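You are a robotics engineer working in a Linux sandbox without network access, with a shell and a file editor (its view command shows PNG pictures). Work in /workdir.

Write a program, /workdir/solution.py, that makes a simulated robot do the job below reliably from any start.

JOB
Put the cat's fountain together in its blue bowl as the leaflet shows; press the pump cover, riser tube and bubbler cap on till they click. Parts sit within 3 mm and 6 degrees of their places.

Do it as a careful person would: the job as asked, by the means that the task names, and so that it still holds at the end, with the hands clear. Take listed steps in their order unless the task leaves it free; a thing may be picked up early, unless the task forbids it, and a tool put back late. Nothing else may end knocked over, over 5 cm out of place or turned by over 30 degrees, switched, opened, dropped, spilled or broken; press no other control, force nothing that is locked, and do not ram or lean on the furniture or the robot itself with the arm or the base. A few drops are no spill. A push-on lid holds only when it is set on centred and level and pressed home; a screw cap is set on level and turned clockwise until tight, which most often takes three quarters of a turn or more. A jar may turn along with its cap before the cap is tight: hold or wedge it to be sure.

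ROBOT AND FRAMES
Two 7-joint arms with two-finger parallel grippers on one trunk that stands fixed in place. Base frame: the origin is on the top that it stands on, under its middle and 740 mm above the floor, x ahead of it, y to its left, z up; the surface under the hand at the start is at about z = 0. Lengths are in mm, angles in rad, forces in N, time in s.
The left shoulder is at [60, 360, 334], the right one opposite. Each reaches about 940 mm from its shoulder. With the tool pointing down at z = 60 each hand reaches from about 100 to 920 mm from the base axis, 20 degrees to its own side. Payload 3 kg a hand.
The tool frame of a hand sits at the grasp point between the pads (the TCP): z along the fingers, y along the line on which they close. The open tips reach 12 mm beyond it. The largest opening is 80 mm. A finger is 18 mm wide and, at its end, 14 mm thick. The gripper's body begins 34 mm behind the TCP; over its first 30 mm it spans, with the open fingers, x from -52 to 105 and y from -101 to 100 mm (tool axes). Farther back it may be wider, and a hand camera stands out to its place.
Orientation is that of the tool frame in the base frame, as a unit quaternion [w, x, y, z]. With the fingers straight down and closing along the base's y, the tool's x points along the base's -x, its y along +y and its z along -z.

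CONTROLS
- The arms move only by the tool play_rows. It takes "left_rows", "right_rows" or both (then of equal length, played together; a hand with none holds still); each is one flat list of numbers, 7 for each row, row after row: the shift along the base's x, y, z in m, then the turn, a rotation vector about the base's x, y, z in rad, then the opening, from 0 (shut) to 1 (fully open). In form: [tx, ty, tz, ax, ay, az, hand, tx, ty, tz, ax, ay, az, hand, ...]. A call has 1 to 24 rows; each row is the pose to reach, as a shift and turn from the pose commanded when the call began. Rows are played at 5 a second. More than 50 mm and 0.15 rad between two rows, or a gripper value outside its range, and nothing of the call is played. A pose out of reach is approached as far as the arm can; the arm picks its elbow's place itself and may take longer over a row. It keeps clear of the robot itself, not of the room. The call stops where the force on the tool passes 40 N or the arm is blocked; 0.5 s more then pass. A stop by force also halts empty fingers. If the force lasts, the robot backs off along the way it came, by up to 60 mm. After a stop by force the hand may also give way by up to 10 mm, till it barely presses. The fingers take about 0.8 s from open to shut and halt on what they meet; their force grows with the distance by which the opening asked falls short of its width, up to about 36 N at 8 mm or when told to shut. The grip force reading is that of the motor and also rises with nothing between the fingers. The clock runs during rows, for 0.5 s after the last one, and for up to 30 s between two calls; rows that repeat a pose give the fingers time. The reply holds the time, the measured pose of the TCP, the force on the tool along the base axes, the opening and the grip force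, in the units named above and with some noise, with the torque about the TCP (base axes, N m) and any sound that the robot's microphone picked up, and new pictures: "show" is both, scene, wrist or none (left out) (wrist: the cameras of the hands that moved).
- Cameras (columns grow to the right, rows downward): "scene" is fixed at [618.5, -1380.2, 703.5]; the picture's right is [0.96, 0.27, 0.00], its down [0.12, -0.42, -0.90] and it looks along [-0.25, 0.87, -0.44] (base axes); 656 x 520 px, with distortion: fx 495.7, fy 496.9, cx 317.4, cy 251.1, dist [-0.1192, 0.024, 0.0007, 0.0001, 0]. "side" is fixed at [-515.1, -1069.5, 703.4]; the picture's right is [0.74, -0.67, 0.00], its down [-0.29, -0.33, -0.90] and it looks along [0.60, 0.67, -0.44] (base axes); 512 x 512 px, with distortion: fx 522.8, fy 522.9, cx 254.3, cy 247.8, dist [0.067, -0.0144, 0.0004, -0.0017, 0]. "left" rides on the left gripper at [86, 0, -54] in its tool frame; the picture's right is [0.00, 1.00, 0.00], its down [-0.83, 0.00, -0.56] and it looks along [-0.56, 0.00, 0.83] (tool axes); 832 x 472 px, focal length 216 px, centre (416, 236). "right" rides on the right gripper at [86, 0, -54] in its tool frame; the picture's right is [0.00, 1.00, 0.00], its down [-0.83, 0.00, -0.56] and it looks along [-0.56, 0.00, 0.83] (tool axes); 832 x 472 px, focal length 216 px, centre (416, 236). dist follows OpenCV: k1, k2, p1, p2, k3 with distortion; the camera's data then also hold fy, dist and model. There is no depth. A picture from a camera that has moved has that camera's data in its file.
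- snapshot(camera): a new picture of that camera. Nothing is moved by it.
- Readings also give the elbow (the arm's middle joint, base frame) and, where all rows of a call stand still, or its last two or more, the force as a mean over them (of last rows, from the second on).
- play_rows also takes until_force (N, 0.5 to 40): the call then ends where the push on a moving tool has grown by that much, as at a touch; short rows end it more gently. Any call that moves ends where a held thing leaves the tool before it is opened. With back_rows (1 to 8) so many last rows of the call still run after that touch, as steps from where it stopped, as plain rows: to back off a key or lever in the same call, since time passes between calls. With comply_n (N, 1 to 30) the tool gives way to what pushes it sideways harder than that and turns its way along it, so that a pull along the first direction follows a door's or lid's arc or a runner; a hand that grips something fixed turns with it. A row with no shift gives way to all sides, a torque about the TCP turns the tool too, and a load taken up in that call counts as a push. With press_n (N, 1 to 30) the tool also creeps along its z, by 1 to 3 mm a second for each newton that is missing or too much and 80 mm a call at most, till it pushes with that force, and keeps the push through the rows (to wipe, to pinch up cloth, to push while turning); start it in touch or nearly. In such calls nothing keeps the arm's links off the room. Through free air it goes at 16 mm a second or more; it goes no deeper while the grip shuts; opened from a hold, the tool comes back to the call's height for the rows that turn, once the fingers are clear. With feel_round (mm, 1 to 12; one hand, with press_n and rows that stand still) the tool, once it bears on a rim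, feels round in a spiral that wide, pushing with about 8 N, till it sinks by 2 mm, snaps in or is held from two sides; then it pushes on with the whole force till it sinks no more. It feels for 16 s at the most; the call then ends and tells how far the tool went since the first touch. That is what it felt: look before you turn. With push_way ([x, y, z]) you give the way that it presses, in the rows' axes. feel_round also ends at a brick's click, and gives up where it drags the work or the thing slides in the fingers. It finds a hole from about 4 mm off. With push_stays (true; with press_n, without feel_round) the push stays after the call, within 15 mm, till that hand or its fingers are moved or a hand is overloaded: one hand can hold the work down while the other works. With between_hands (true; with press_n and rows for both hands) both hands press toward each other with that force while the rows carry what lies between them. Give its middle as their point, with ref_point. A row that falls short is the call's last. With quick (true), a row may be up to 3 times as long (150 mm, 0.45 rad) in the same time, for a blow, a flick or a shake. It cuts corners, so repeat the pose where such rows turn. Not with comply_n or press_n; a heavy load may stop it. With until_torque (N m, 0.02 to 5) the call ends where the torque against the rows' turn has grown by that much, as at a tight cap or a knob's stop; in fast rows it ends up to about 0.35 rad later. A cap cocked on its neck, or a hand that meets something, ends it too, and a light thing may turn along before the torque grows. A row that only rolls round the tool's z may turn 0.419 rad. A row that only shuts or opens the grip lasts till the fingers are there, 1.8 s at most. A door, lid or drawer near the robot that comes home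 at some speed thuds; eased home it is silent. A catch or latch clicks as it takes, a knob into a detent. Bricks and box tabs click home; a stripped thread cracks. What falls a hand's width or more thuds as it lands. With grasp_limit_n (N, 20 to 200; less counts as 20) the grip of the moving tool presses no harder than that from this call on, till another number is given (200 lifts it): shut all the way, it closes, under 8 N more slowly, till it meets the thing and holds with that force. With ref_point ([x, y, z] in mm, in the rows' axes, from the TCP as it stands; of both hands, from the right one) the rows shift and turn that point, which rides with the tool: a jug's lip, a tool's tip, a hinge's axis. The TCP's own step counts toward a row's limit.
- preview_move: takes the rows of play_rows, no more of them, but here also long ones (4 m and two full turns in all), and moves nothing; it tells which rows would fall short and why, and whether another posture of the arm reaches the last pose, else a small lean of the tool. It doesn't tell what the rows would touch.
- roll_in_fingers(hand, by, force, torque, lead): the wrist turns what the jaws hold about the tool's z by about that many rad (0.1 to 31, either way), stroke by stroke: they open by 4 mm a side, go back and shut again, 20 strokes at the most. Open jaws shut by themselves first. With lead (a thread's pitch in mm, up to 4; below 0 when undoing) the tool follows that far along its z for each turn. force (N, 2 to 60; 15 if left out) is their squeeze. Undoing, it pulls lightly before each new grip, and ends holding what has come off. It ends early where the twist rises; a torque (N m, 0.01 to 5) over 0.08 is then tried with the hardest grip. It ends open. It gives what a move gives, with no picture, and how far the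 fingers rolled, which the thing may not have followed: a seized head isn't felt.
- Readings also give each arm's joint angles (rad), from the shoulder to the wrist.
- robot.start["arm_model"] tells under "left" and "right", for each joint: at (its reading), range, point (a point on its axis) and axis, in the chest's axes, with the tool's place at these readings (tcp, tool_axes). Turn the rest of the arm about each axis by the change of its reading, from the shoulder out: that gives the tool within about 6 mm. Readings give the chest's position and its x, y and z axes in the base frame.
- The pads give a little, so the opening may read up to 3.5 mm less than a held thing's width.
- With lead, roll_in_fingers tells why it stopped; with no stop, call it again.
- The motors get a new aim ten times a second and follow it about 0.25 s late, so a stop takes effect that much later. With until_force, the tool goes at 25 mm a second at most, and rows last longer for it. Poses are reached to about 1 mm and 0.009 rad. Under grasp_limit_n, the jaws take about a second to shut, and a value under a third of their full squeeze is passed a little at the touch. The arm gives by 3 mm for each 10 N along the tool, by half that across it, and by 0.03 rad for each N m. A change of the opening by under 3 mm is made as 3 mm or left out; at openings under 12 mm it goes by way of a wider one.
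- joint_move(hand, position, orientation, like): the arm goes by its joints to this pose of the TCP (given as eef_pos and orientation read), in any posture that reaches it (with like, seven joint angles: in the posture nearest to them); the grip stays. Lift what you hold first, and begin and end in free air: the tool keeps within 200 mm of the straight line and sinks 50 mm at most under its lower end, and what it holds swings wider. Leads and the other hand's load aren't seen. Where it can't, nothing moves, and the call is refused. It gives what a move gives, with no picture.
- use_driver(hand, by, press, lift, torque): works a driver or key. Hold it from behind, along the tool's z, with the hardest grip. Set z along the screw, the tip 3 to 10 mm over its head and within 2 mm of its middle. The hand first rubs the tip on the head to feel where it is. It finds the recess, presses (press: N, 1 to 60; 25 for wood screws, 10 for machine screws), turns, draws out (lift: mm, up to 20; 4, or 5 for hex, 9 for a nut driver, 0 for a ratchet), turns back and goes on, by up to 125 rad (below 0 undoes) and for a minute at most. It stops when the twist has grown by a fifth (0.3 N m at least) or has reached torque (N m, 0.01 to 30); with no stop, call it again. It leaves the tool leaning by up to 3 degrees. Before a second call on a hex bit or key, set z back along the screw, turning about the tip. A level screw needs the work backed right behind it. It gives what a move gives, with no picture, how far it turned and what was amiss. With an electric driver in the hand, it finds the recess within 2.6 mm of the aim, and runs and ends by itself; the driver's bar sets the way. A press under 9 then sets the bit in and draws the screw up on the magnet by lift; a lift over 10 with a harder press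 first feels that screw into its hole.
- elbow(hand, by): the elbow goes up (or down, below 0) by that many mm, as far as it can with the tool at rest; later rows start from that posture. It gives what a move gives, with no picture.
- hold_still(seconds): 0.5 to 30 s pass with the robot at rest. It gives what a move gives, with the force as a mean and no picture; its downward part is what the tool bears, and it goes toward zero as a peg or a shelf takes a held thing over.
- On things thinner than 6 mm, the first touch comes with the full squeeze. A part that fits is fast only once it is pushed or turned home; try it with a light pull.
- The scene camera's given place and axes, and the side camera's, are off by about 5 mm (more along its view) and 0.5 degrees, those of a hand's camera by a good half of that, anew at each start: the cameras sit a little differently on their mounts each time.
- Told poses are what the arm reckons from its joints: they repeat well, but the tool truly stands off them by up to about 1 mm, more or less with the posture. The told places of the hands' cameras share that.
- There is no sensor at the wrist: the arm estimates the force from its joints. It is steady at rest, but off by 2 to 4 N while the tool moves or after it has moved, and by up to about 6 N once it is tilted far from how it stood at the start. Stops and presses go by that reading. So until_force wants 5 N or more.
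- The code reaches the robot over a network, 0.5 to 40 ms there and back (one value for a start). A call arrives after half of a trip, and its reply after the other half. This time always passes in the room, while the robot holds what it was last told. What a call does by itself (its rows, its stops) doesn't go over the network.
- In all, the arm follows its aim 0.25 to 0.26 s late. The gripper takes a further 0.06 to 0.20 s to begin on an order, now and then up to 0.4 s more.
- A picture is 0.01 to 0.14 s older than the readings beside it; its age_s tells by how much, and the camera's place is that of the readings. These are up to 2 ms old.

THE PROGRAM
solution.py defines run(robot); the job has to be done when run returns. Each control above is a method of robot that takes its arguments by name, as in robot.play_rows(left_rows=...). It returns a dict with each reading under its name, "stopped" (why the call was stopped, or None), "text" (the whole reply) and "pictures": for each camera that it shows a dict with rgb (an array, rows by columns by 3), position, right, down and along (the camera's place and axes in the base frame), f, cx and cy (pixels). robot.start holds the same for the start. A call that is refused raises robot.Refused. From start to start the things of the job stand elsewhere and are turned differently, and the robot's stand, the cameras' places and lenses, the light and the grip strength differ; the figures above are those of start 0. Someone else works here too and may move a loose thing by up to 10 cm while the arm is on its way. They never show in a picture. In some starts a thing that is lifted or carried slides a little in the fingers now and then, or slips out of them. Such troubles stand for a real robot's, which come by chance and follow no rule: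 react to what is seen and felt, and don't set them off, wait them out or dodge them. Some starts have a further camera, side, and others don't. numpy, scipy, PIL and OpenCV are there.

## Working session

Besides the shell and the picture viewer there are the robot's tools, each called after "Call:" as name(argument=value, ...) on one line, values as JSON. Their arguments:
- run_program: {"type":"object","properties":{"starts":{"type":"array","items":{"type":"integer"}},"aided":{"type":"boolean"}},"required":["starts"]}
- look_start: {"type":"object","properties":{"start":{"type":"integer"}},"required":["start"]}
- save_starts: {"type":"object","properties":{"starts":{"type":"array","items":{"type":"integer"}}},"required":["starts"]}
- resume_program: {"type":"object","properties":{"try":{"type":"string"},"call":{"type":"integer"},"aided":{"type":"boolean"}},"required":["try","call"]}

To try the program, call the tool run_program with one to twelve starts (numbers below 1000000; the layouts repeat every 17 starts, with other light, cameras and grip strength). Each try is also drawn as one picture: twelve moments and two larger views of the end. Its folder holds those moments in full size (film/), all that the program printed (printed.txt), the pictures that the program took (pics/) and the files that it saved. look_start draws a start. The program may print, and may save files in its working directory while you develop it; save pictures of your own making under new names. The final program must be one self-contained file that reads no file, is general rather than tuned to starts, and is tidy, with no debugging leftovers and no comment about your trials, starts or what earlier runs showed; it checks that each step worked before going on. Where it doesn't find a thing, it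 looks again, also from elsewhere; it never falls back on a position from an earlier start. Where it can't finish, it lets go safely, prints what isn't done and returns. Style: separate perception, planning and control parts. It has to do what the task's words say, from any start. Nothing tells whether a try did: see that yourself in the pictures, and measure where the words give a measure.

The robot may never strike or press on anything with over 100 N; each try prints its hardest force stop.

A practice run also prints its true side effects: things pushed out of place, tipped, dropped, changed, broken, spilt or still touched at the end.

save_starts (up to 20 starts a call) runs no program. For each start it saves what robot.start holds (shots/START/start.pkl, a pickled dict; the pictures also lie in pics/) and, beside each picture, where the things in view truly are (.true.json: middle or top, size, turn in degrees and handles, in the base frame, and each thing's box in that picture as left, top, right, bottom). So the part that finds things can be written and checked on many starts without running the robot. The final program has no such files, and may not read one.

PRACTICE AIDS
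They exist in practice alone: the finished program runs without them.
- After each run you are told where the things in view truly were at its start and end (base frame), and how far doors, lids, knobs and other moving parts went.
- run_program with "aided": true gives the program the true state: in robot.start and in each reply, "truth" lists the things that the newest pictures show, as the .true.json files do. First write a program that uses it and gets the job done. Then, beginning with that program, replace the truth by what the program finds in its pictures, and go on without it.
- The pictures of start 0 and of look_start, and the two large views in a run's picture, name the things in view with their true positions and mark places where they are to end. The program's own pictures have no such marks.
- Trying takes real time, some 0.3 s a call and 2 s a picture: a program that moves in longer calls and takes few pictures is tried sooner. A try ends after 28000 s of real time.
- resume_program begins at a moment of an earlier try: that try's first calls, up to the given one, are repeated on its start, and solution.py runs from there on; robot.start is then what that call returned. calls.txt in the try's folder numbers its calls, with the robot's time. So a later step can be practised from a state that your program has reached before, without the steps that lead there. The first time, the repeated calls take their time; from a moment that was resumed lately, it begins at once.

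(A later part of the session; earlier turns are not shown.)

```bash
cd /workdir && cat src/f_job.py
```

```text
# ======================================================================================
# The job
# ======================================================================================

class Job:
    """Ties perception, planning and control together."""
    ATTEMPTS = 7
    PARKING = Pose(np.array([400.0, 300.0, 250.0]), tool_axes(0.0))
    FOLDED = np.array([0, 0, 0, 2.8, 2.7, -0.3, 0])
    LOOKOUTS = [(100, -300), (260, -360), (260, -60), (260, 240), (100, 280)]
    MORE_LOOKOUTS = [(20, 400), (380, 120), (200, 60), (380, -200), (170, -170), (20, -420)]
    NUDGES = [(0, 0), (0, 0), (1.3, 0), (-1.3, 0), (0, 1.3), (0, -1.3), (2.6, 0), (-2.6, 0)]

    def __init__(self, robot):
        readings = dict(robot.start)
        self.idle_arm, self.arm = Arm(robot, "left", readings), Arm(robot, "right", readings)
        self.planner, self.table = Planner(self.arm.kinematics), Table()
        self.handling = Handling(self.planner, self.table, self.idle_arm.balls)
        self.mount = Pose(np.zeros(3))
        self.survey = self.held = self.grip = self.haven = self.bowl_home = None
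        self.at_bowl, self.first_views = self.FOLDED, []

    @property
    def to_do(self):
        return STEPS[max(len(self.table.fitted) - 1, 0):]

    def run(self):
        try:
            self.persist(self.prepare, lambda: None)
            while self.to_do:
                self.persist(self.install, self.recover)
        except Trouble:
            print("Not done:", ", ".join(part.name for part in self.to_do))
        else:
            print("The fountain is assembled.")
        self.withdraw()

    def persist(self, step, remedy):
        for attempt in range(self.ATTEMPTS):
            try:
                if attempt:
                    remedy()
                return step()
            except Trouble as trouble:
                print(f"{(self.to_do or [BOWL])[0].name}: {trouble}")
        raise Trouble

    # ---- getting about ----

    def travel(self, joints, around, arm=None, level=False):
        arm = arm or self.arm
        planner = self.planner if arm is self.arm else Planner(arm.kinematics)
        if joints is None:
            raise Trouble("no posture of the arm suits")
        for attempt in range(10):
            way = planner.route(arm.joints, joints, around, level and attempt < 5)
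            try:
                for posture in way or ():
                    arm.move_joints(posture)
            except Blocked as blocked:
                planner.refused.append(blocked.joints)
                if np.abs(blocked.joints - joints).max() < 0.15:
                    break
                continue
            if way:
                return
        raise Trouble("the arm finds no way")

    def rise(self, height):
        self.arm.follow([self.arm.pose.shifted(max(height - self.arm.pose.at[2], 10) * UP)], until_force=15)

    def carry(self, station):
        around = replace(self.handling.around(self.held.kind.width, held=self.held), travel_gap=12.0)
        level = abs(self.arm.pose.axes[2] @ station.frame.carrying(self.grip).axes[2]) > 0.95
        self.travel(station.joints, around, level=level)
        self.check_grip()

    def park_idle_arm(self):
        around = replace(self.handling.aloft(), other_arm=self.arm.balls)
        choice = Planner(self.idle_arm.kinematics).posture_for([self.PARKING], around, self.idle_arm.joints)
        self.travel(choice and choice[1], around, self.idle_arm)
        self.handling.other_arm = self.idle_arm.balls

    def withdraw(self):
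        try:
            self.free_hand()
            self.travel(self.lookout(self.LOOKOUTS[1]), self.handling.aloft())
        except Trouble as trouble:
            print("Could not withdraw:", trouble)

    # ---- looking ----

    def look(self):
        return View(self.arm.snapshot(), self.arm.pose, self.arm.width, self.mount)

    def look_from(self, joints):
        if self.arm.pose.at[2] < 75:
            self.rise(90)
        self.travel(joints, self.handling.aloft())
        return self.look()

    def lookout(self, place):
        """A posture that has the camera straight above a place, which is given from the arm's foot."""
        headings = np.arctan2(place[1], place[0]) / 2 + np.radians([0, 20, -20, 40, -40])
        target = np.r_[self.arm.kinematics.shoulder[:2] + place, 0]
        return self.handling.posture(self.handling.aimed_at(target, 280, headings, [-34]), self.arm.joints)

    def look_round(self, lookouts, earlier=()):
        postures = (self.lookout(place) for place in lookouts)
        views = [*earlier, *(self.look_from(joints) for joints in postures if joints is not None)]
        self.survey = Survey(views, self.arm.kinematics.shoulder)
        self.table.leaflet_x = self.survey.leaflet_x

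    def examine(self, part, place):
        """Look, from two sides if possible, how a part rests near a place; None if it is not there."""
        guess, views = Thing(part, part.resting(place, 0.0, 0.0)), []
        while len(views) < 2 and (joints := self.handling.viewpoint(guess, self.arm.joints, views)) is not None:
            views.append(self.look_from(joints))
        return likeliest_rest(views, part, place, self.table.things()) if views else None

    def search(self, part):
        """Look closely wherever a part may have fallen."""
        known = self.table.things()
        places = [thing.pose.at for thing in self.survey.find([part], known)]
        places += self.survey.traces(part, known, self.first_views)[:4]
        if part is self.to_do[0]:
            places.insert(2, self.table.seat_of(part).at)
        for place in places:
            seen = self.examine(part, place)
            if seen and not any(seen.overlaps(other) for other in self.table.loose if not other.kind.wide):
                self.table.loose.insert(0, seen)
                return

    def take_stock(self, unsure=None):
        """Find the loose things; where some are missing, look closely, and from elsewhere too."""
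        wanted = [STAND, *self.to_do]
        for lookouts in ((), self.MORE_LOOKOUTS):
            self.look_round(lookouts, self.survey.views)
            self.table.loose = self.survey.inventory(wanted, self.table.loose, self.table.fitted, unsure)
            for part in lacking(self.to_do, self.table.loose):
                self.search(part)
            if not lacking(wanted, self.table.loose):
                break
        self.table.unexplained = self.survey.unexplained(self.table.things())

    def prepare(self):
        """Make room, find the bowl, calibrate the camera on it, and find the parts."""
        self.park_idle_arm()
        self.look_round(self.LOOKOUTS)
        if not (bowl := self.survey.find_bowl()):
            self.look_round(self.MORE_LOOKOUTS, self.survey.views)
            bowl = self.survey.find_bowl()
        if not bowl:
            raise Trouble("the bowl is not to be seen")
        place, views = bowl.pose.at, []
        inward = self.arm.kinematics.shoulder - place
        for turn, back in ((0, 0), (1.4, 0), (-1.4, 0), (0, 60)):
            pose = upright(place, np.arctan2(inward[1], inward[0]) + turn).carrying(
                Pose(np.array([-back, 0, 96]), tool_axes(0.0)))
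            views.append(self.look_from(self.handling.posture([pose], self.arm.joints if views else self.FOLDED)))
        mount, bowl = calibrate(views, bowl)
        if bowl.support < SEEN:
            raise Trouble("the bowl is not where it was seen")
        self.mount, self.table.fitted, self.at_bowl = mount, [bowl], self.arm.joints
        for view in self.survey.views:
            view.mount_at(mount)
        self.take_stock()
        self.first_views = self.survey.views

    def confirm(self, thing, view):
        """Measure a loose thing from nearby."""
        seen = track(view, thing, self.table.things(thing), (7, 7, 0), STANDING, any_turn=True)
        if seen.support < SEEN:
            self.table.loose.remove(thing)
            raise Trouble("it is not where it was seen")
        self.table.update(thing, seen)
        return seen

    def watch_bowl(self, view, hiding, span=6):
        """Measure the bowl, if enough of it shows; gives the height at which the table seems to be."""
        bowl = self.table.find(BOWL)
        others = self.table.things(bowl) + hiding
        if not measurable(view, bowl, others):
            return 0 * UP
        seen = track(view, bowl, others, (span, span, 0), LEVEL)
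        if seen.support < GLIMPSED:
            raise Trouble("the bowl is not where it was seen")
        self.table.move_bowl(seen.pose.at)
        return seen.pose.at[2] * UP

    def watch_held(self, view):
        """Measure how the held part sits in the fingers; gives it in the base frame."""
        part = self.held.kind
        shape = Squashed(part.shape, view.opening + 1.2) if part.soft else part.shape
        guess = Thing(replace(part, shape=shape), view.tool.carrying(self.held.pose))
        seen = track(view, guess, self.table.things(), (9, 9, 13))
        pose = seen.pose if seen.support > SEEN else guess.pose
        self.held = Thing(part, view.tool.inverse().carrying(pose))
        return Thing(part, pose)

    def aim(self):
        """Look at the held part, the bowl and the part's guide; gives the seat."""
        self.check_grip()
        part, view = self.held.kind, self.look()
        hiding = [self.watch_held(view)]
        lift = self.watch_bowl(view, hiding)
        guide = self.table.find(part.guide)
        others = self.table.things(guide) + hiding
        if part.guide not in (BOWL, HOLDER) and measurable(view, guide, others):
            seen = sight([view], guide.shifted(lift), (0, 0, 0), STANDING, others)
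            if seen.support > 0.5:
                self.table.update(guide, seen.shifted((guide.pose.at - seen.pose.at) * UP))
        return self.table.seat_of(part).shifted(lift)

    # ---- handling ----

    def holds(self):
        return self.held and self.arm.grips and -9 < self.arm.width - self.held.kind.width < 7

    def check_grip(self):
        if not self.holds():
            raise Trouble("it slipped out of the fingers")

    def foot(self):
        return self.arm.pose.to_outer(self.held.pose.at)

    def tool_for(self, axes, foot, top=UP):
        """The pose of the tool, near the given axes, that has the part's foot at a place and its top up, or as given."""
        axes = Rotation.align_vectors(top, axes @ self.held.pose.axes[:, 2])[0].as_matrix() @ axes
        return Pose(foot - axes @ self.held.pose.at, axes)

    def approach(self, station, opening):
        self.arm.set_opening(opening)
        self.travel(station.joints, self.handling.around(opening))

    def come_down(self, corners):
        """Lead the open fingers from the first pose to the last, or back again if they are stopped."""
        self.arm.follow(corners[1:], 8.0, until_force=10)
        if np.linalg.norm(self.arm.pose.at - corners[-1].at) > 2.5:
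            self.arm.follow(corners[-2::-1])
            raise Trouble("something is in the fingers' way")

    def take(self, thing, station, grip):
        """Come down on a part, grip it and lift it."""
        part, tool = thing.kind, station.frame.carrying(grip)
        corners = [tool.shifted(step) for step in station.way]
        self.come_down([*corners, tool])
        self.arm.grasp(part.width - 6 if part.soft else 0)
        spin = upright((0, 0, 0), yaw_of(station.frame.inverse().carrying(thing.pose)) if part.shape.period else 0)
        self.held, self.grip = Thing(part, grip.inverse().carrying(spin)), grip
        if not self.holds():
            self.let_go(part.opening, corners[::-1])
            raise Trouble("the fingers missed it")
        self.table.loose.remove(thing)
        self.arm.follow(corners[::-1], 10.0)
        self.check_grip()

    def let_go(self, opening, corners):
        """Open and draw back; gives the part as it was left."""
        left = replace(self.held, pose=self.arm.pose.carrying(self.held.pose))
        self.held = None
        self.arm.set_opening(opening)
        self.arm.follow(corners, 10.0)
        return left

    def set_down(self):
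        """Put the held part down in the place that is kept free for it."""
        part, frame = self.held.kind, self.haven.frame
        self.carry(self.haven)
        self.watch_held(self.look())
        tool = self.tool_for(frame.carrying(self.grip).axes, frame.at, frame.axes[:, 2])
        self.arm.follow([tool.shifted(10 * UP)], until_force=10)
        self.arm.follow([tool.shifted(-0.8 * UP)], 2.0, until_force=6)
        self.check_grip()
        left = self.let_go(part.opening, [tool.shifted(self.haven.way[0])])
        if not left.fallen:
            left = Thing(part, upright((*left.pose.at[:2], Thing(part, frame).spot[2]), yaw_of(left.pose)))
        self.table.loose.insert(0, left)

    def view_of(self, thing, earlier=()):
        """A close picture of a thing, from wherever the camera has a free view of it."""
        return self.look_from(self.handling.viewpoint(thing, self.arm.joints, earlier))

    def slide_bowl(self, shift):
        """Hold the bowl by its rim and slide it along the table."""
        if not (station := self.handling.sliding(shift, self.arm.joints)):
            raise Trouble("there is no way to slide the bowl")
        self.approach(station, RIM_OPENING)
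        self.watch_bowl(self.look(), [])
        place = self.table.find(BOWL).pose.at
        tool = upright(place, yaw_of(station.frame)).carrying(RIM_GRIP)
        self.come_down([tool.shifted(30 * UP), tool.shifted(18 * UP), tool])
        self.arm.set_opening(0, grasp_limit_n=20)
        if 1 < self.arm.width < 9:
            self.arm.follow([tool.shifted(shift)], 6.0, until_force=15)
            self.table.move_bowl(place + self.arm.pose.at - tool.at)
        self.arm.set_opening(RIM_OPENING)
        self.arm.follow([self.arm.pose.shifted(30 * UP)])
        self.watch_bowl(self.look(), [], span=22)

    def return_bowl(self):
        """Slide the bowl back if it was slid aside, as soon as the way is free."""
        for _ in range(3):
            if self.bowl_home is None:
                return
            shift = self.bowl_home - self.table.find(BOWL).pose.at
            if np.linalg.norm(shift) < 15:
                self.bowl_home = None
            elif self.handling.sliding(shift, self.arm.joints):
                self.slide_bowl(shift)

    def stage(self, thing):
        """Bring a part nearer to standing in a handy place, or else slide the bowl out of the way for that."""
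        if thing.fallen:
            self.table.loose.remove(thing)
            if not (thing := self.examine(thing.kind, thing.spot)):
                raise Trouble("it is not where it was seen")
            self.table.loose.insert(0, thing)
        else:
            thing = self.confirm(thing, self.view_of(thing))
        if transfer := self.handling.staging(thing, self.arm.joints):
            self.haven = transfer.put
            self.approach(transfer.take, thing.kind.opening)
            self.take(thing, transfer.take, transfer.grip)
            self.set_down()
        elif (shift := self.handling.making_room(thing, self.arm.joints)) is not None:
            if self.bowl_home is None:
                self.bowl_home = self.table.find(BOWL).pose.at
            self.slide_bowl(shift)
        else:
            raise Trouble("there is no way to grip it")

    def fetch(self, part):
        """Take a part as it must be held; gives the station at its seat."""
        for _ in range(9):
            thing = next((thing for thing in self.table.loose if thing.kind is part), None)
            if not thing:
                raise Trouble("it is not to be seen")
            if thing.fallen or not (transfer := self.handling.fitting(thing, self.at_bowl)):
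                self.stage(thing)
                continue
            self.approach(transfer.take, part.opening)
            seen = self.confirm(thing, self.look())
            shift = (seen.pose.at - thing.pose.at) * (1, 1, 0)
            self.haven = replace(transfer.take, frame=transfer.take.frame.shifted(shift))
            if self.handling.is_clear(seen, self.haven.frame, transfer.grip):
                self.take(seen, self.haven, transfer.grip)
                return transfer.put
        raise Trouble("there is no room to grip it")

    def insert(self, station):
        """Lower the held part into its seat, with small changes of aim if it is blocked, and press it home."""
        part, axes = self.held.kind, station.frame.carrying(self.grip).axes
        seat = self.aim()
        entry = (part.entry - part.seat) * UP
        steps = [*station.way, entry + 8 * UP] if len(station.way) > 1 else [entry + 8 * UP]
        self.arm.follow([self.tool_for(axes, seat.at + step) for step in steps], 10.0, until_force=10)
        for nudge in self.NUDGES:
            seat = self.aim().shifted(station.frame.axes[:, :2] @ nudge)
            self.arm.follow([self.tool_for(axes, seat.at + entry + 3 * UP)])
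            spacing = max(1.5, (entry[2] + 5) / 22)
            reply = self.arm.follow([self.tool_for(axes, seat.at - 1.5 * UP)], spacing, until_force=15)
            self.check_grip()
            if self.foot()[2] < seat.at[2] + 2.5 and (not part.clicks or clicked(reply) or self.arm.press_till_click()):
                return
            self.arm.follow([self.tool_for(axes, self.foot() * (1, 1, 0) + (part.entry + 8) * UP)], 6.0)
        raise Trouble("it does not go into its seat")

    def check_seated(self, left):
        """Look, from two sides if need be, whether a part that was let go sits in its place."""
        part = left.kind
        for look in (self.look, lambda: self.view_of(left)):
            view = look()
            seen = track(view, left, self.table.things())
            off = seen.pose.at - self.watch_bowl(view, [seen]) - self.table.seat_of(part).at
            if seen.support > SEEN and np.linalg.norm(off) < 2.7 and seen.tilt < np.radians(4.5):
                self.table.fitted.append(Thing(part, upright((*seen.pose.at[:2], part.seat), yaw_of(seen.pose))))
                return
        self.table.loose.insert(0, seen)
        raise Trouble("it does not sit in its place")

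    def install(self):
        part = self.to_do[0]
        station = self.fetch(part)
        self.carry(station)
        self.at_bowl = self.arm.joints
        self.insert(station)
        self.check_seated(self.let_go(part.width + 8, [self.arm.pose.shifted(station.way[-1])]))
        self.return_bowl()

    # ---- after a mishap ----

    def free_hand(self):
        """Rise, and set down what the hand still holds."""
        self.rise(110)
        if self.holds():
            self.set_down()
        self.held = None
        self.arm.set_opening(FULL_OPENING)

    def recover(self):
        self.free_hand()
        self.look_round(self.LOOKOUTS)
        bowl, *contents = self.table.fitted
        seen = self.survey.check(bowl, contents)
        if seen.support < SEEN:
            seen = max(seen, self.survey.check(bowl, contents, 110.0), key=lambda fit: fit.support)
            self.table.move_bowl(seen.pose.at)
        self.take_stock(next((part for part in self.to_do[:1] if not part.wide), None))


def run(robot):
    Job(robot).run()
```

```bash
cd /workdir && cat dev/rec.py dev/main.py dev/drop.py dev/lg.sh dev/r6.py dev/p7.py; cat build.py; ls runs | tail -30; df -h . | tail -1
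```

```text
# ---- development only: recorder ----
import pickle, time
np.set_printoptions(precision=2, suppress=True, linewidth=170)
class Recorder:
    def __init__(s, robot):
        s._r = robot; s.start = robot.start; s.Refused = robot.Refused; s.n = 0; s.state = {}; s.truth = {}; s.tag = ''; s.log = []; s.extra = {}
        s._upd(robot.start)
    def _upd(s, r):
        s.state.update({k: v for k, v in r.items() if k.startswith(('left_', 'right_', 'time'))})
        for t in r.get('truth', []):
            if 'size' in t:
                n = t['name']
                if n == 'charcoal cartridge':
                    ks = [m for m in ('c1', 'c2') if m in s.truth]
                    d = [np.linalg.norm(np.subtract(s.truth[m]['centre'], t['centre'])) for m in ks]
                    n = 'c%d' % (len(ks) + 1) if len(ks) < 2 and min(d + [99]) > 20 else ks[int(np.argmin(d))]
                s.truth[n] = t
    def __getattr__(s, name):
        f = getattr(s._r, name)
        def call(**kw):
            s.n += 1
            try: r = f(**kw)
            except s.Refused as e:
                s.log.append((s.n, name, 'REFUSED %s' % e, np.round(kw.get('like', 0), 2))); s._flush(); raise
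            s._upd(r)
            if name == 'snapshot':
                pic = r['pictures'][kw['camera']]
                nm = 's%03d_%s' % (s.n, s.tag or kw['camera'])
                cv2.imwrite(nm + '.png', pic['rgb'][:, :, ::-1])
                pickle.dump({**s.state, 'truth': r.get('truth'), 'cam': {k: v for k, v in pic.items() if k != 'rgb'}, 'hand': kw['camera'], **s.extra}, open(nm + '.pkl', 'wb'))
                s.log.append((s.n, name, nm))
            else:
                h = kw.get('hand') or ('left' if 'left_rows' in kw else 'right')
                extra = [l for l in r['text'].split('\n') if not l.startswith(('left_', 'right_', 'chest', 'time', 'truth', 'right joints allow', 'head pan', 'stopped in', 'stops so', 'left joints allow'))]
                opts = {k: v for k, v in kw.items() if k not in ('left_rows', 'right_rows', 'hand', 'position', 'orientation', 'like')}
                st = s.state
                s.log.append((s.n, name, h[0], 't', st['time'], st[h + '_eef_pos'], 'q', np.round(st[h + '_joint angles'], 2).tolist(), 'F', st[h + '_force'], 'w', st[h + '_grip_width'], st[h + '_gripper_force'], opts or '', (r['stopped'] or '')[:90], extra or ''))
            s._flush()
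            return r
        return call
    def _flush(s):
        with open('log.txt', 'a') as f:
            for l in s.log: print(*l, file=f)
        s.log = []

    def note(s, *a):
        s.log.append(('   #',) + a); s._flush()
def m6(p): return np.r_[p.at, 100 * Rotation.from_matrix(p.axes).as_rotvec()]
def tiltof(p): return np.degrees(p.axes[:2, 2])

# ---- development only: logging of the job ----
import functools, traceback, sys
def tshort(t):
    if t is None: return None
    if isinstance(t, Thing): return '%s %s tilt%.1f s%.2f' % (t.kind.name.split()[-1][:5], np.round(t.pose.at, 1), np.degrees(t.tilt), t.support)
    if isinstance(t, Pose): return str(np.round(t.at, 1))
    if isinstance(t, Transfer): return 'lean %.0f h %.0f %.0f roll %.0f put %s q %s %s' % (np.degrees(np.arctan2(t.grip.axes[0, 2], -t.grip.axes[2, 2])), np.degrees(yaw_of(t.take.frame)), np.degrees(yaw_of(t.put.frame)), np.degrees(np.arccos(t.take.frame.axes[2, 2].clip(-1, 1))), np.round(t.put.frame.at), t.take.joints, t.put.joints)
    if isinstance(t, (list, tuple)): return '; '.join(str(tshort(u)) for u in t)
    return str(t)[:60]
REC = [None]; JOB = [None]
def logged(owner, name, show=None, tag=False):
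    f = getattr(owner, name) if owner else globals()[name]
    @functools.wraps(f)
    def g(*a, **k):
        r = REC[0]
        if tag: r.tag = name + '_' + (JOB[0].to_do[0].name.split()[-1] if JOB[0].to_do else '')
        t0 = time.time(); out = f(*a, **k)
        if show: r.note(name, show(out, *a), *(['%.0fs' % (time.time() - t0)] if time.time() - t0 > 3 else []))
        return out
    setattr(owner, name, g) if owner else globals().__setitem__(name, g)
def tr(kind):
    T = REC[0].truth; ns = ['c1', 'c2'] if kind is CARTRIDGE else ['fountain bowl'] if kind is BOWL else [kind.name]
    return ' '.join('T%s z%s t%s' % (T[n]['centre'][:2], T[n]['foot_top_z'][0], T[n].get('tilt')) for n in ns if n in T)
_look = Job.look
def look(s):
    r = REC[0]; r.extra = dict(mount=m6(s.mount).tolist(), held=s.held and (s.held.kind.name, m6(s.held.pose).tolist()),
        things=[(t.kind.name, m6(t.pose).tolist()) for t in s.table.things()])
    r.tag = sys._getframe(1 + 2 * (sys._getframe(1).f_code.co_name == 'look_from' and sys._getframe(2).f_code.co_name == 'view_of')).f_code.co_name + '_' + (s.to_do[0].name.split()[-1] if s.to_do else '')
    return _look(s)
Job.look = look
_sight = sight; LAST = []
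def sight(*a, **k):
    out = _sight(*a, **k); LAST.append(out); del LAST[:-5]; return out
logged(None, 'calibrate', lambda o, *a: '%s %s' % (m6(o[0]), tshort(o[1])))
logged(Survey, 'inventory', lambda o, *a: tshort(o))
logged(Handling, 'fitting', lambda o, s, t, *a: '===== %s %s' % (tshort(t), tshort(o)))
logged(Handling, 'staging', lambda o, *a: tshort(o))
logged(Handling, 'making_room', lambda o, *a: o)
logged(Job, 'slide_bowl', lambda o, s, *a: tshort(LAST[-2:]) + tr(BOWL))
logged(Planner, 'route', lambda o, s, a, b, ar, lv=False: '%s %s' % (o and len(o), lv))
logged(Job, 'examine', lambda o, s, k, p: '%s -> %s %s | %s' % (p.round(), tshort(o), o and o.middle.round(), tr(k)))
logged(Job, 'confirm', lambda o, *a: tshort(o) + ' ' + tr(o.kind))
logged(Job, 'watch_held', lambda o, s, v: '%s in grip %s %s s%.2f %.2f' % (o.kind.name.split()[-1][:5], s.grip.carrying(s.held.pose).at, tiltof(s.grip.carrying(s.held.pose)), LAST[-2].support, LAST[-1].support))
logged(Job, 'aim', lambda o, s: tshort(o) + ' | ' + tshort([l for l in LAST[-3:] if l.kind.name != s.held.kind.name]))
logged(Job, 'check_seated', lambda o, s, l: tshort([x for x in LAST if x.kind is l.kind]) + ' ' + tr(l.kind))
_T = Trouble.__init__
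def _init(s, *a):
    _T(s, *a); REC[0] and REC[0].note('!!!!! TROUBLE', *a, '| last:', tshort(LAST[-2:]))
Trouble.__init__ = _init
_install = Job.install
def install(s):
    save(s, 'pre'); _install(s)
    if len(s.table.fitted) > UPTO: raise StopIteration
def save(s, tag):
    pickle.dump(dict(mount=m6(s.mount), fitted=[(t.kind.name, m6(t.pose)) for t in s.table.fitted], loose=[(t.kind.name, m6(t.pose)) for t in s.table.loose], leaflet_x=s.table.leaflet_x, at_bowl=s.at_bowl), open('state_%d_%d.pkl' % (len(s.table.fitted) - 1, REC[0].n), 'wb'))
Job.install = install
UPTO = 99
def run(robot):
    REC[0] = Recorder(robot); JOB[0] = j = Job(REC[0]); t0 = time.time()
    try: j.run()
    except StopIteration: pass
    except Exception: print(traceback.format_exc()[-900:])
    print('real %.0f s, robot %.0f s' % (time.time() - t0, REC[0].state['time']))

# ---- development only: let parts fall on purpose, to practise the recovery ----
DROPPED = []; DICE = np.random.default_rng(int(time.time() * 1000) % 100000)
_carry = Job.carry
def carry(s, station):
    n = len(s.table.fitted)
    if station is not s.haven and n not in DROPPED and DICE.random() < SHARE.get(s.held.kind.name.split()[-1], 0.6):
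        DROPPED.append(n)
        around = replace(s.handling.around(s.held.kind.width, held=s.held), travel_gap=12.0)
        way = s.planner.route(s.arm.joints, station.joints, around, True)
        if way:
            way = [s.arm.joints] + way; u = DICE.uniform(*ALONG) * (len(way) - 1); k = int(u)
            for q in way[1:k + 1] + [way[k] + (u - k) * (way[k + 1] - way[k])]: s.arm.move_joints(q)
            p = s.arm.pose; d = unit((station.frame.at - p.at) * (1, 1, 0))
            s.arm.opening = s.held.kind.width + 8
            s.arm.play([p.shifted(d * 8 * i + UP * i) for i in (1, 2, 3)])
            print('DROP', s.held.kind.name, p.at.round()); REC[0].note('DROP', s.held.kind.name, p.at.round())
            raise Trouble('dropped')
    return _carry(s, station)
Job.carry = carry
SHARE = {"holder": 0.25, "disc": 0.25, "motor": 0.25, "cover": 0.3, "impeller": 0.4, "sleeve": 0.4, "tube": 0.5, "cartridge": 0.8, "cup": 0.9, "cap": 0.9}; ALONG = (0.05, 0.6)
#!/bin/bash
# short log: notes and calls with options.  usage: lg.sh RUNPREFIX [width]
f=runs/$1/log.txt
grep -v -e ' snapshot ' $f | grep -e '#' -e '{' -e REFUSED -e stopped -e heard -e short | sed -E "s/ q \[[^]]*\] F/ F/; s/play_rows r //; s/  +/ /g; s/\[ /[/g; s/'//g; s/, push_way: \[0, 0, -1\]//" | cut -c1-${2:-200}
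# replay examines: r6.py RUN:index ...  (index of the examine line in the log)
exec(open('/workdir/dev/core.py').read())
import re
def examines(run):
    sn=[];out=[]
    for l in open('runs/'+run+'/log.txt'):
        if ' snapshot ' in l: sn.append(l.split()[2])
        if '# examine' in l:
            m=re.search(r'examine \[([^]]*)\] -> (\w+)',l); fs=sn[-2:]
            if fs: out.append((fs,np.array(m[1].split(),float),next(p for p in STEPS if p.name.endswith(fs[0].split('_')[-1]))))
    return out
def load(run,i):
    fs,place,kind=examines(run)[i]; V=[view('runs/%s/%s.png'%(run,f)) for f in fs]
    return V,place,kind,[Thing(KN[n],mountp(x)) for n,x in V[0].d['things']]
if __name__=='__main__':
  ims=[]; SEEN=0.1
  for a in sys.argv[1:]:
    run,i=a.split(':'); V,place,kind,others=load(run,int(i))
    t=likeliest_rest(V,kind,place,others); print(a,t and (t.middle,np.degrees(t.tilt).round(),round(t.support,2)))
    for v in V:
        c=t.middle if t else place
        ims+=[zoom(v,c,2.6*kind.size+25,n=220,gam=.6),zoom(v,c,2.6*kind.size+25,[t] if t else [],n=220,gam=.6)]
  put(ims,8)
import sys; A=sys.argv[1:]; sys.argv=sys.argv[:1]
exec(open('dev/p1.py').read())
rng=np.random.default_rng(int(A[0]))
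for case in range(int(A[1])):
    s=rng.integers(17); tb,P,H,K=world(s); near=np.array([0,0,0,2.8,2.7,-.3,0])
    k=rng.choice([0,1,2,3,4,6,9,10]); p=STEPS[k]
    try:
        for q in STEPS[:k]:
            th=[t for t in tb.loose if t.kind is q]; tb.fitted.append(Thing(q,tb.seat_of(q))); th and tb.loose.remove(th[0])
        th=[t for t in tb.loose if t.kind is p][0]; tb.loose.remove(th)
    except IndexError: continue
    while 1:
        at=th.pose.at*(1,1,0)+rng.random()*(tb.fitted[0].pose.at-th.pose.at)*(1,1,0)+np.r_[rng.normal(size=2)*50,0]
        if gap_to_rings(at[None]+3*UP,[solid(r[0],r[1],r[3],r[5]) for r in H.around(80).rings]+P.foot[1:])>p.size+2: break
    th=Thing(p,p.resting(at,rng.random()*6.28,np.radians(rng.choice(p.rests[1:])))); tb.loose.append(th)
    out=[s,p.name,at[:2].round(),'R%d'%apart(at,P.foot_centre),'t%d'%round(np.degrees(th.tilt))]; t0=time.time()
    for step in range(5):
        if not th.fallen: out.append('OK' if H.fitting(th,near) else 'NOFIT'); break
        d=H.staging(th,near)
        if not d:
            sh=H.making_room(th,near); out.append('room %s'%(sh if sh is None else sh[:2].round()))
            if sh is None: out.append('FAIL'); break
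            tb.move_bowl(tb.fitted[0].pose.at+sh); continue
        l=lambda st:round(lean_of(Pose(0*UP,turn_about(2,-heading_of(st.frame.carrying(d.grip).axes))@st.frame.carrying(d.grip).axes)))
        new=Thing(p,d.put.frame); out.append('[%d>%d t%d d%d]'%(l(d.take),l(d.put),round(np.degrees(new.tilt)),apart(new.middle,th.middle)))
        tb.loose.remove(th); th=new if new.fallen else Thing(p,upright(new.spot)); tb.loose.append(th)
    print(*out,'%.0fs'%(time.time()-t0),flush=True)
import sys,glob
fs=sorted(glob.glob('src/*.py'))+sys.argv[1:]
open('solution.py','w').write(''.join(open(f).read() for f in fs))
020_start9
021_start1
021_start12
021_start14
021_start16
021_start3
021_start4
022_start10
022_start11
022_start13
022_start14
022_start15
022_start2
022_start4
022_start5
022_start7
022_start8
023_start13
024_start0
024_start10
024_start13
024_start2
024_start7
024_start8
025_start10
025_start11
025_start13
025_start2
025_start6
025_start9
/dev/vda        252G  5.5G   76G   7% /
```

```bash
cd /workdir && python3 build.py dev/rec.py dev/main.py && cp -r src old/src_026
```

```text
(no output)
```

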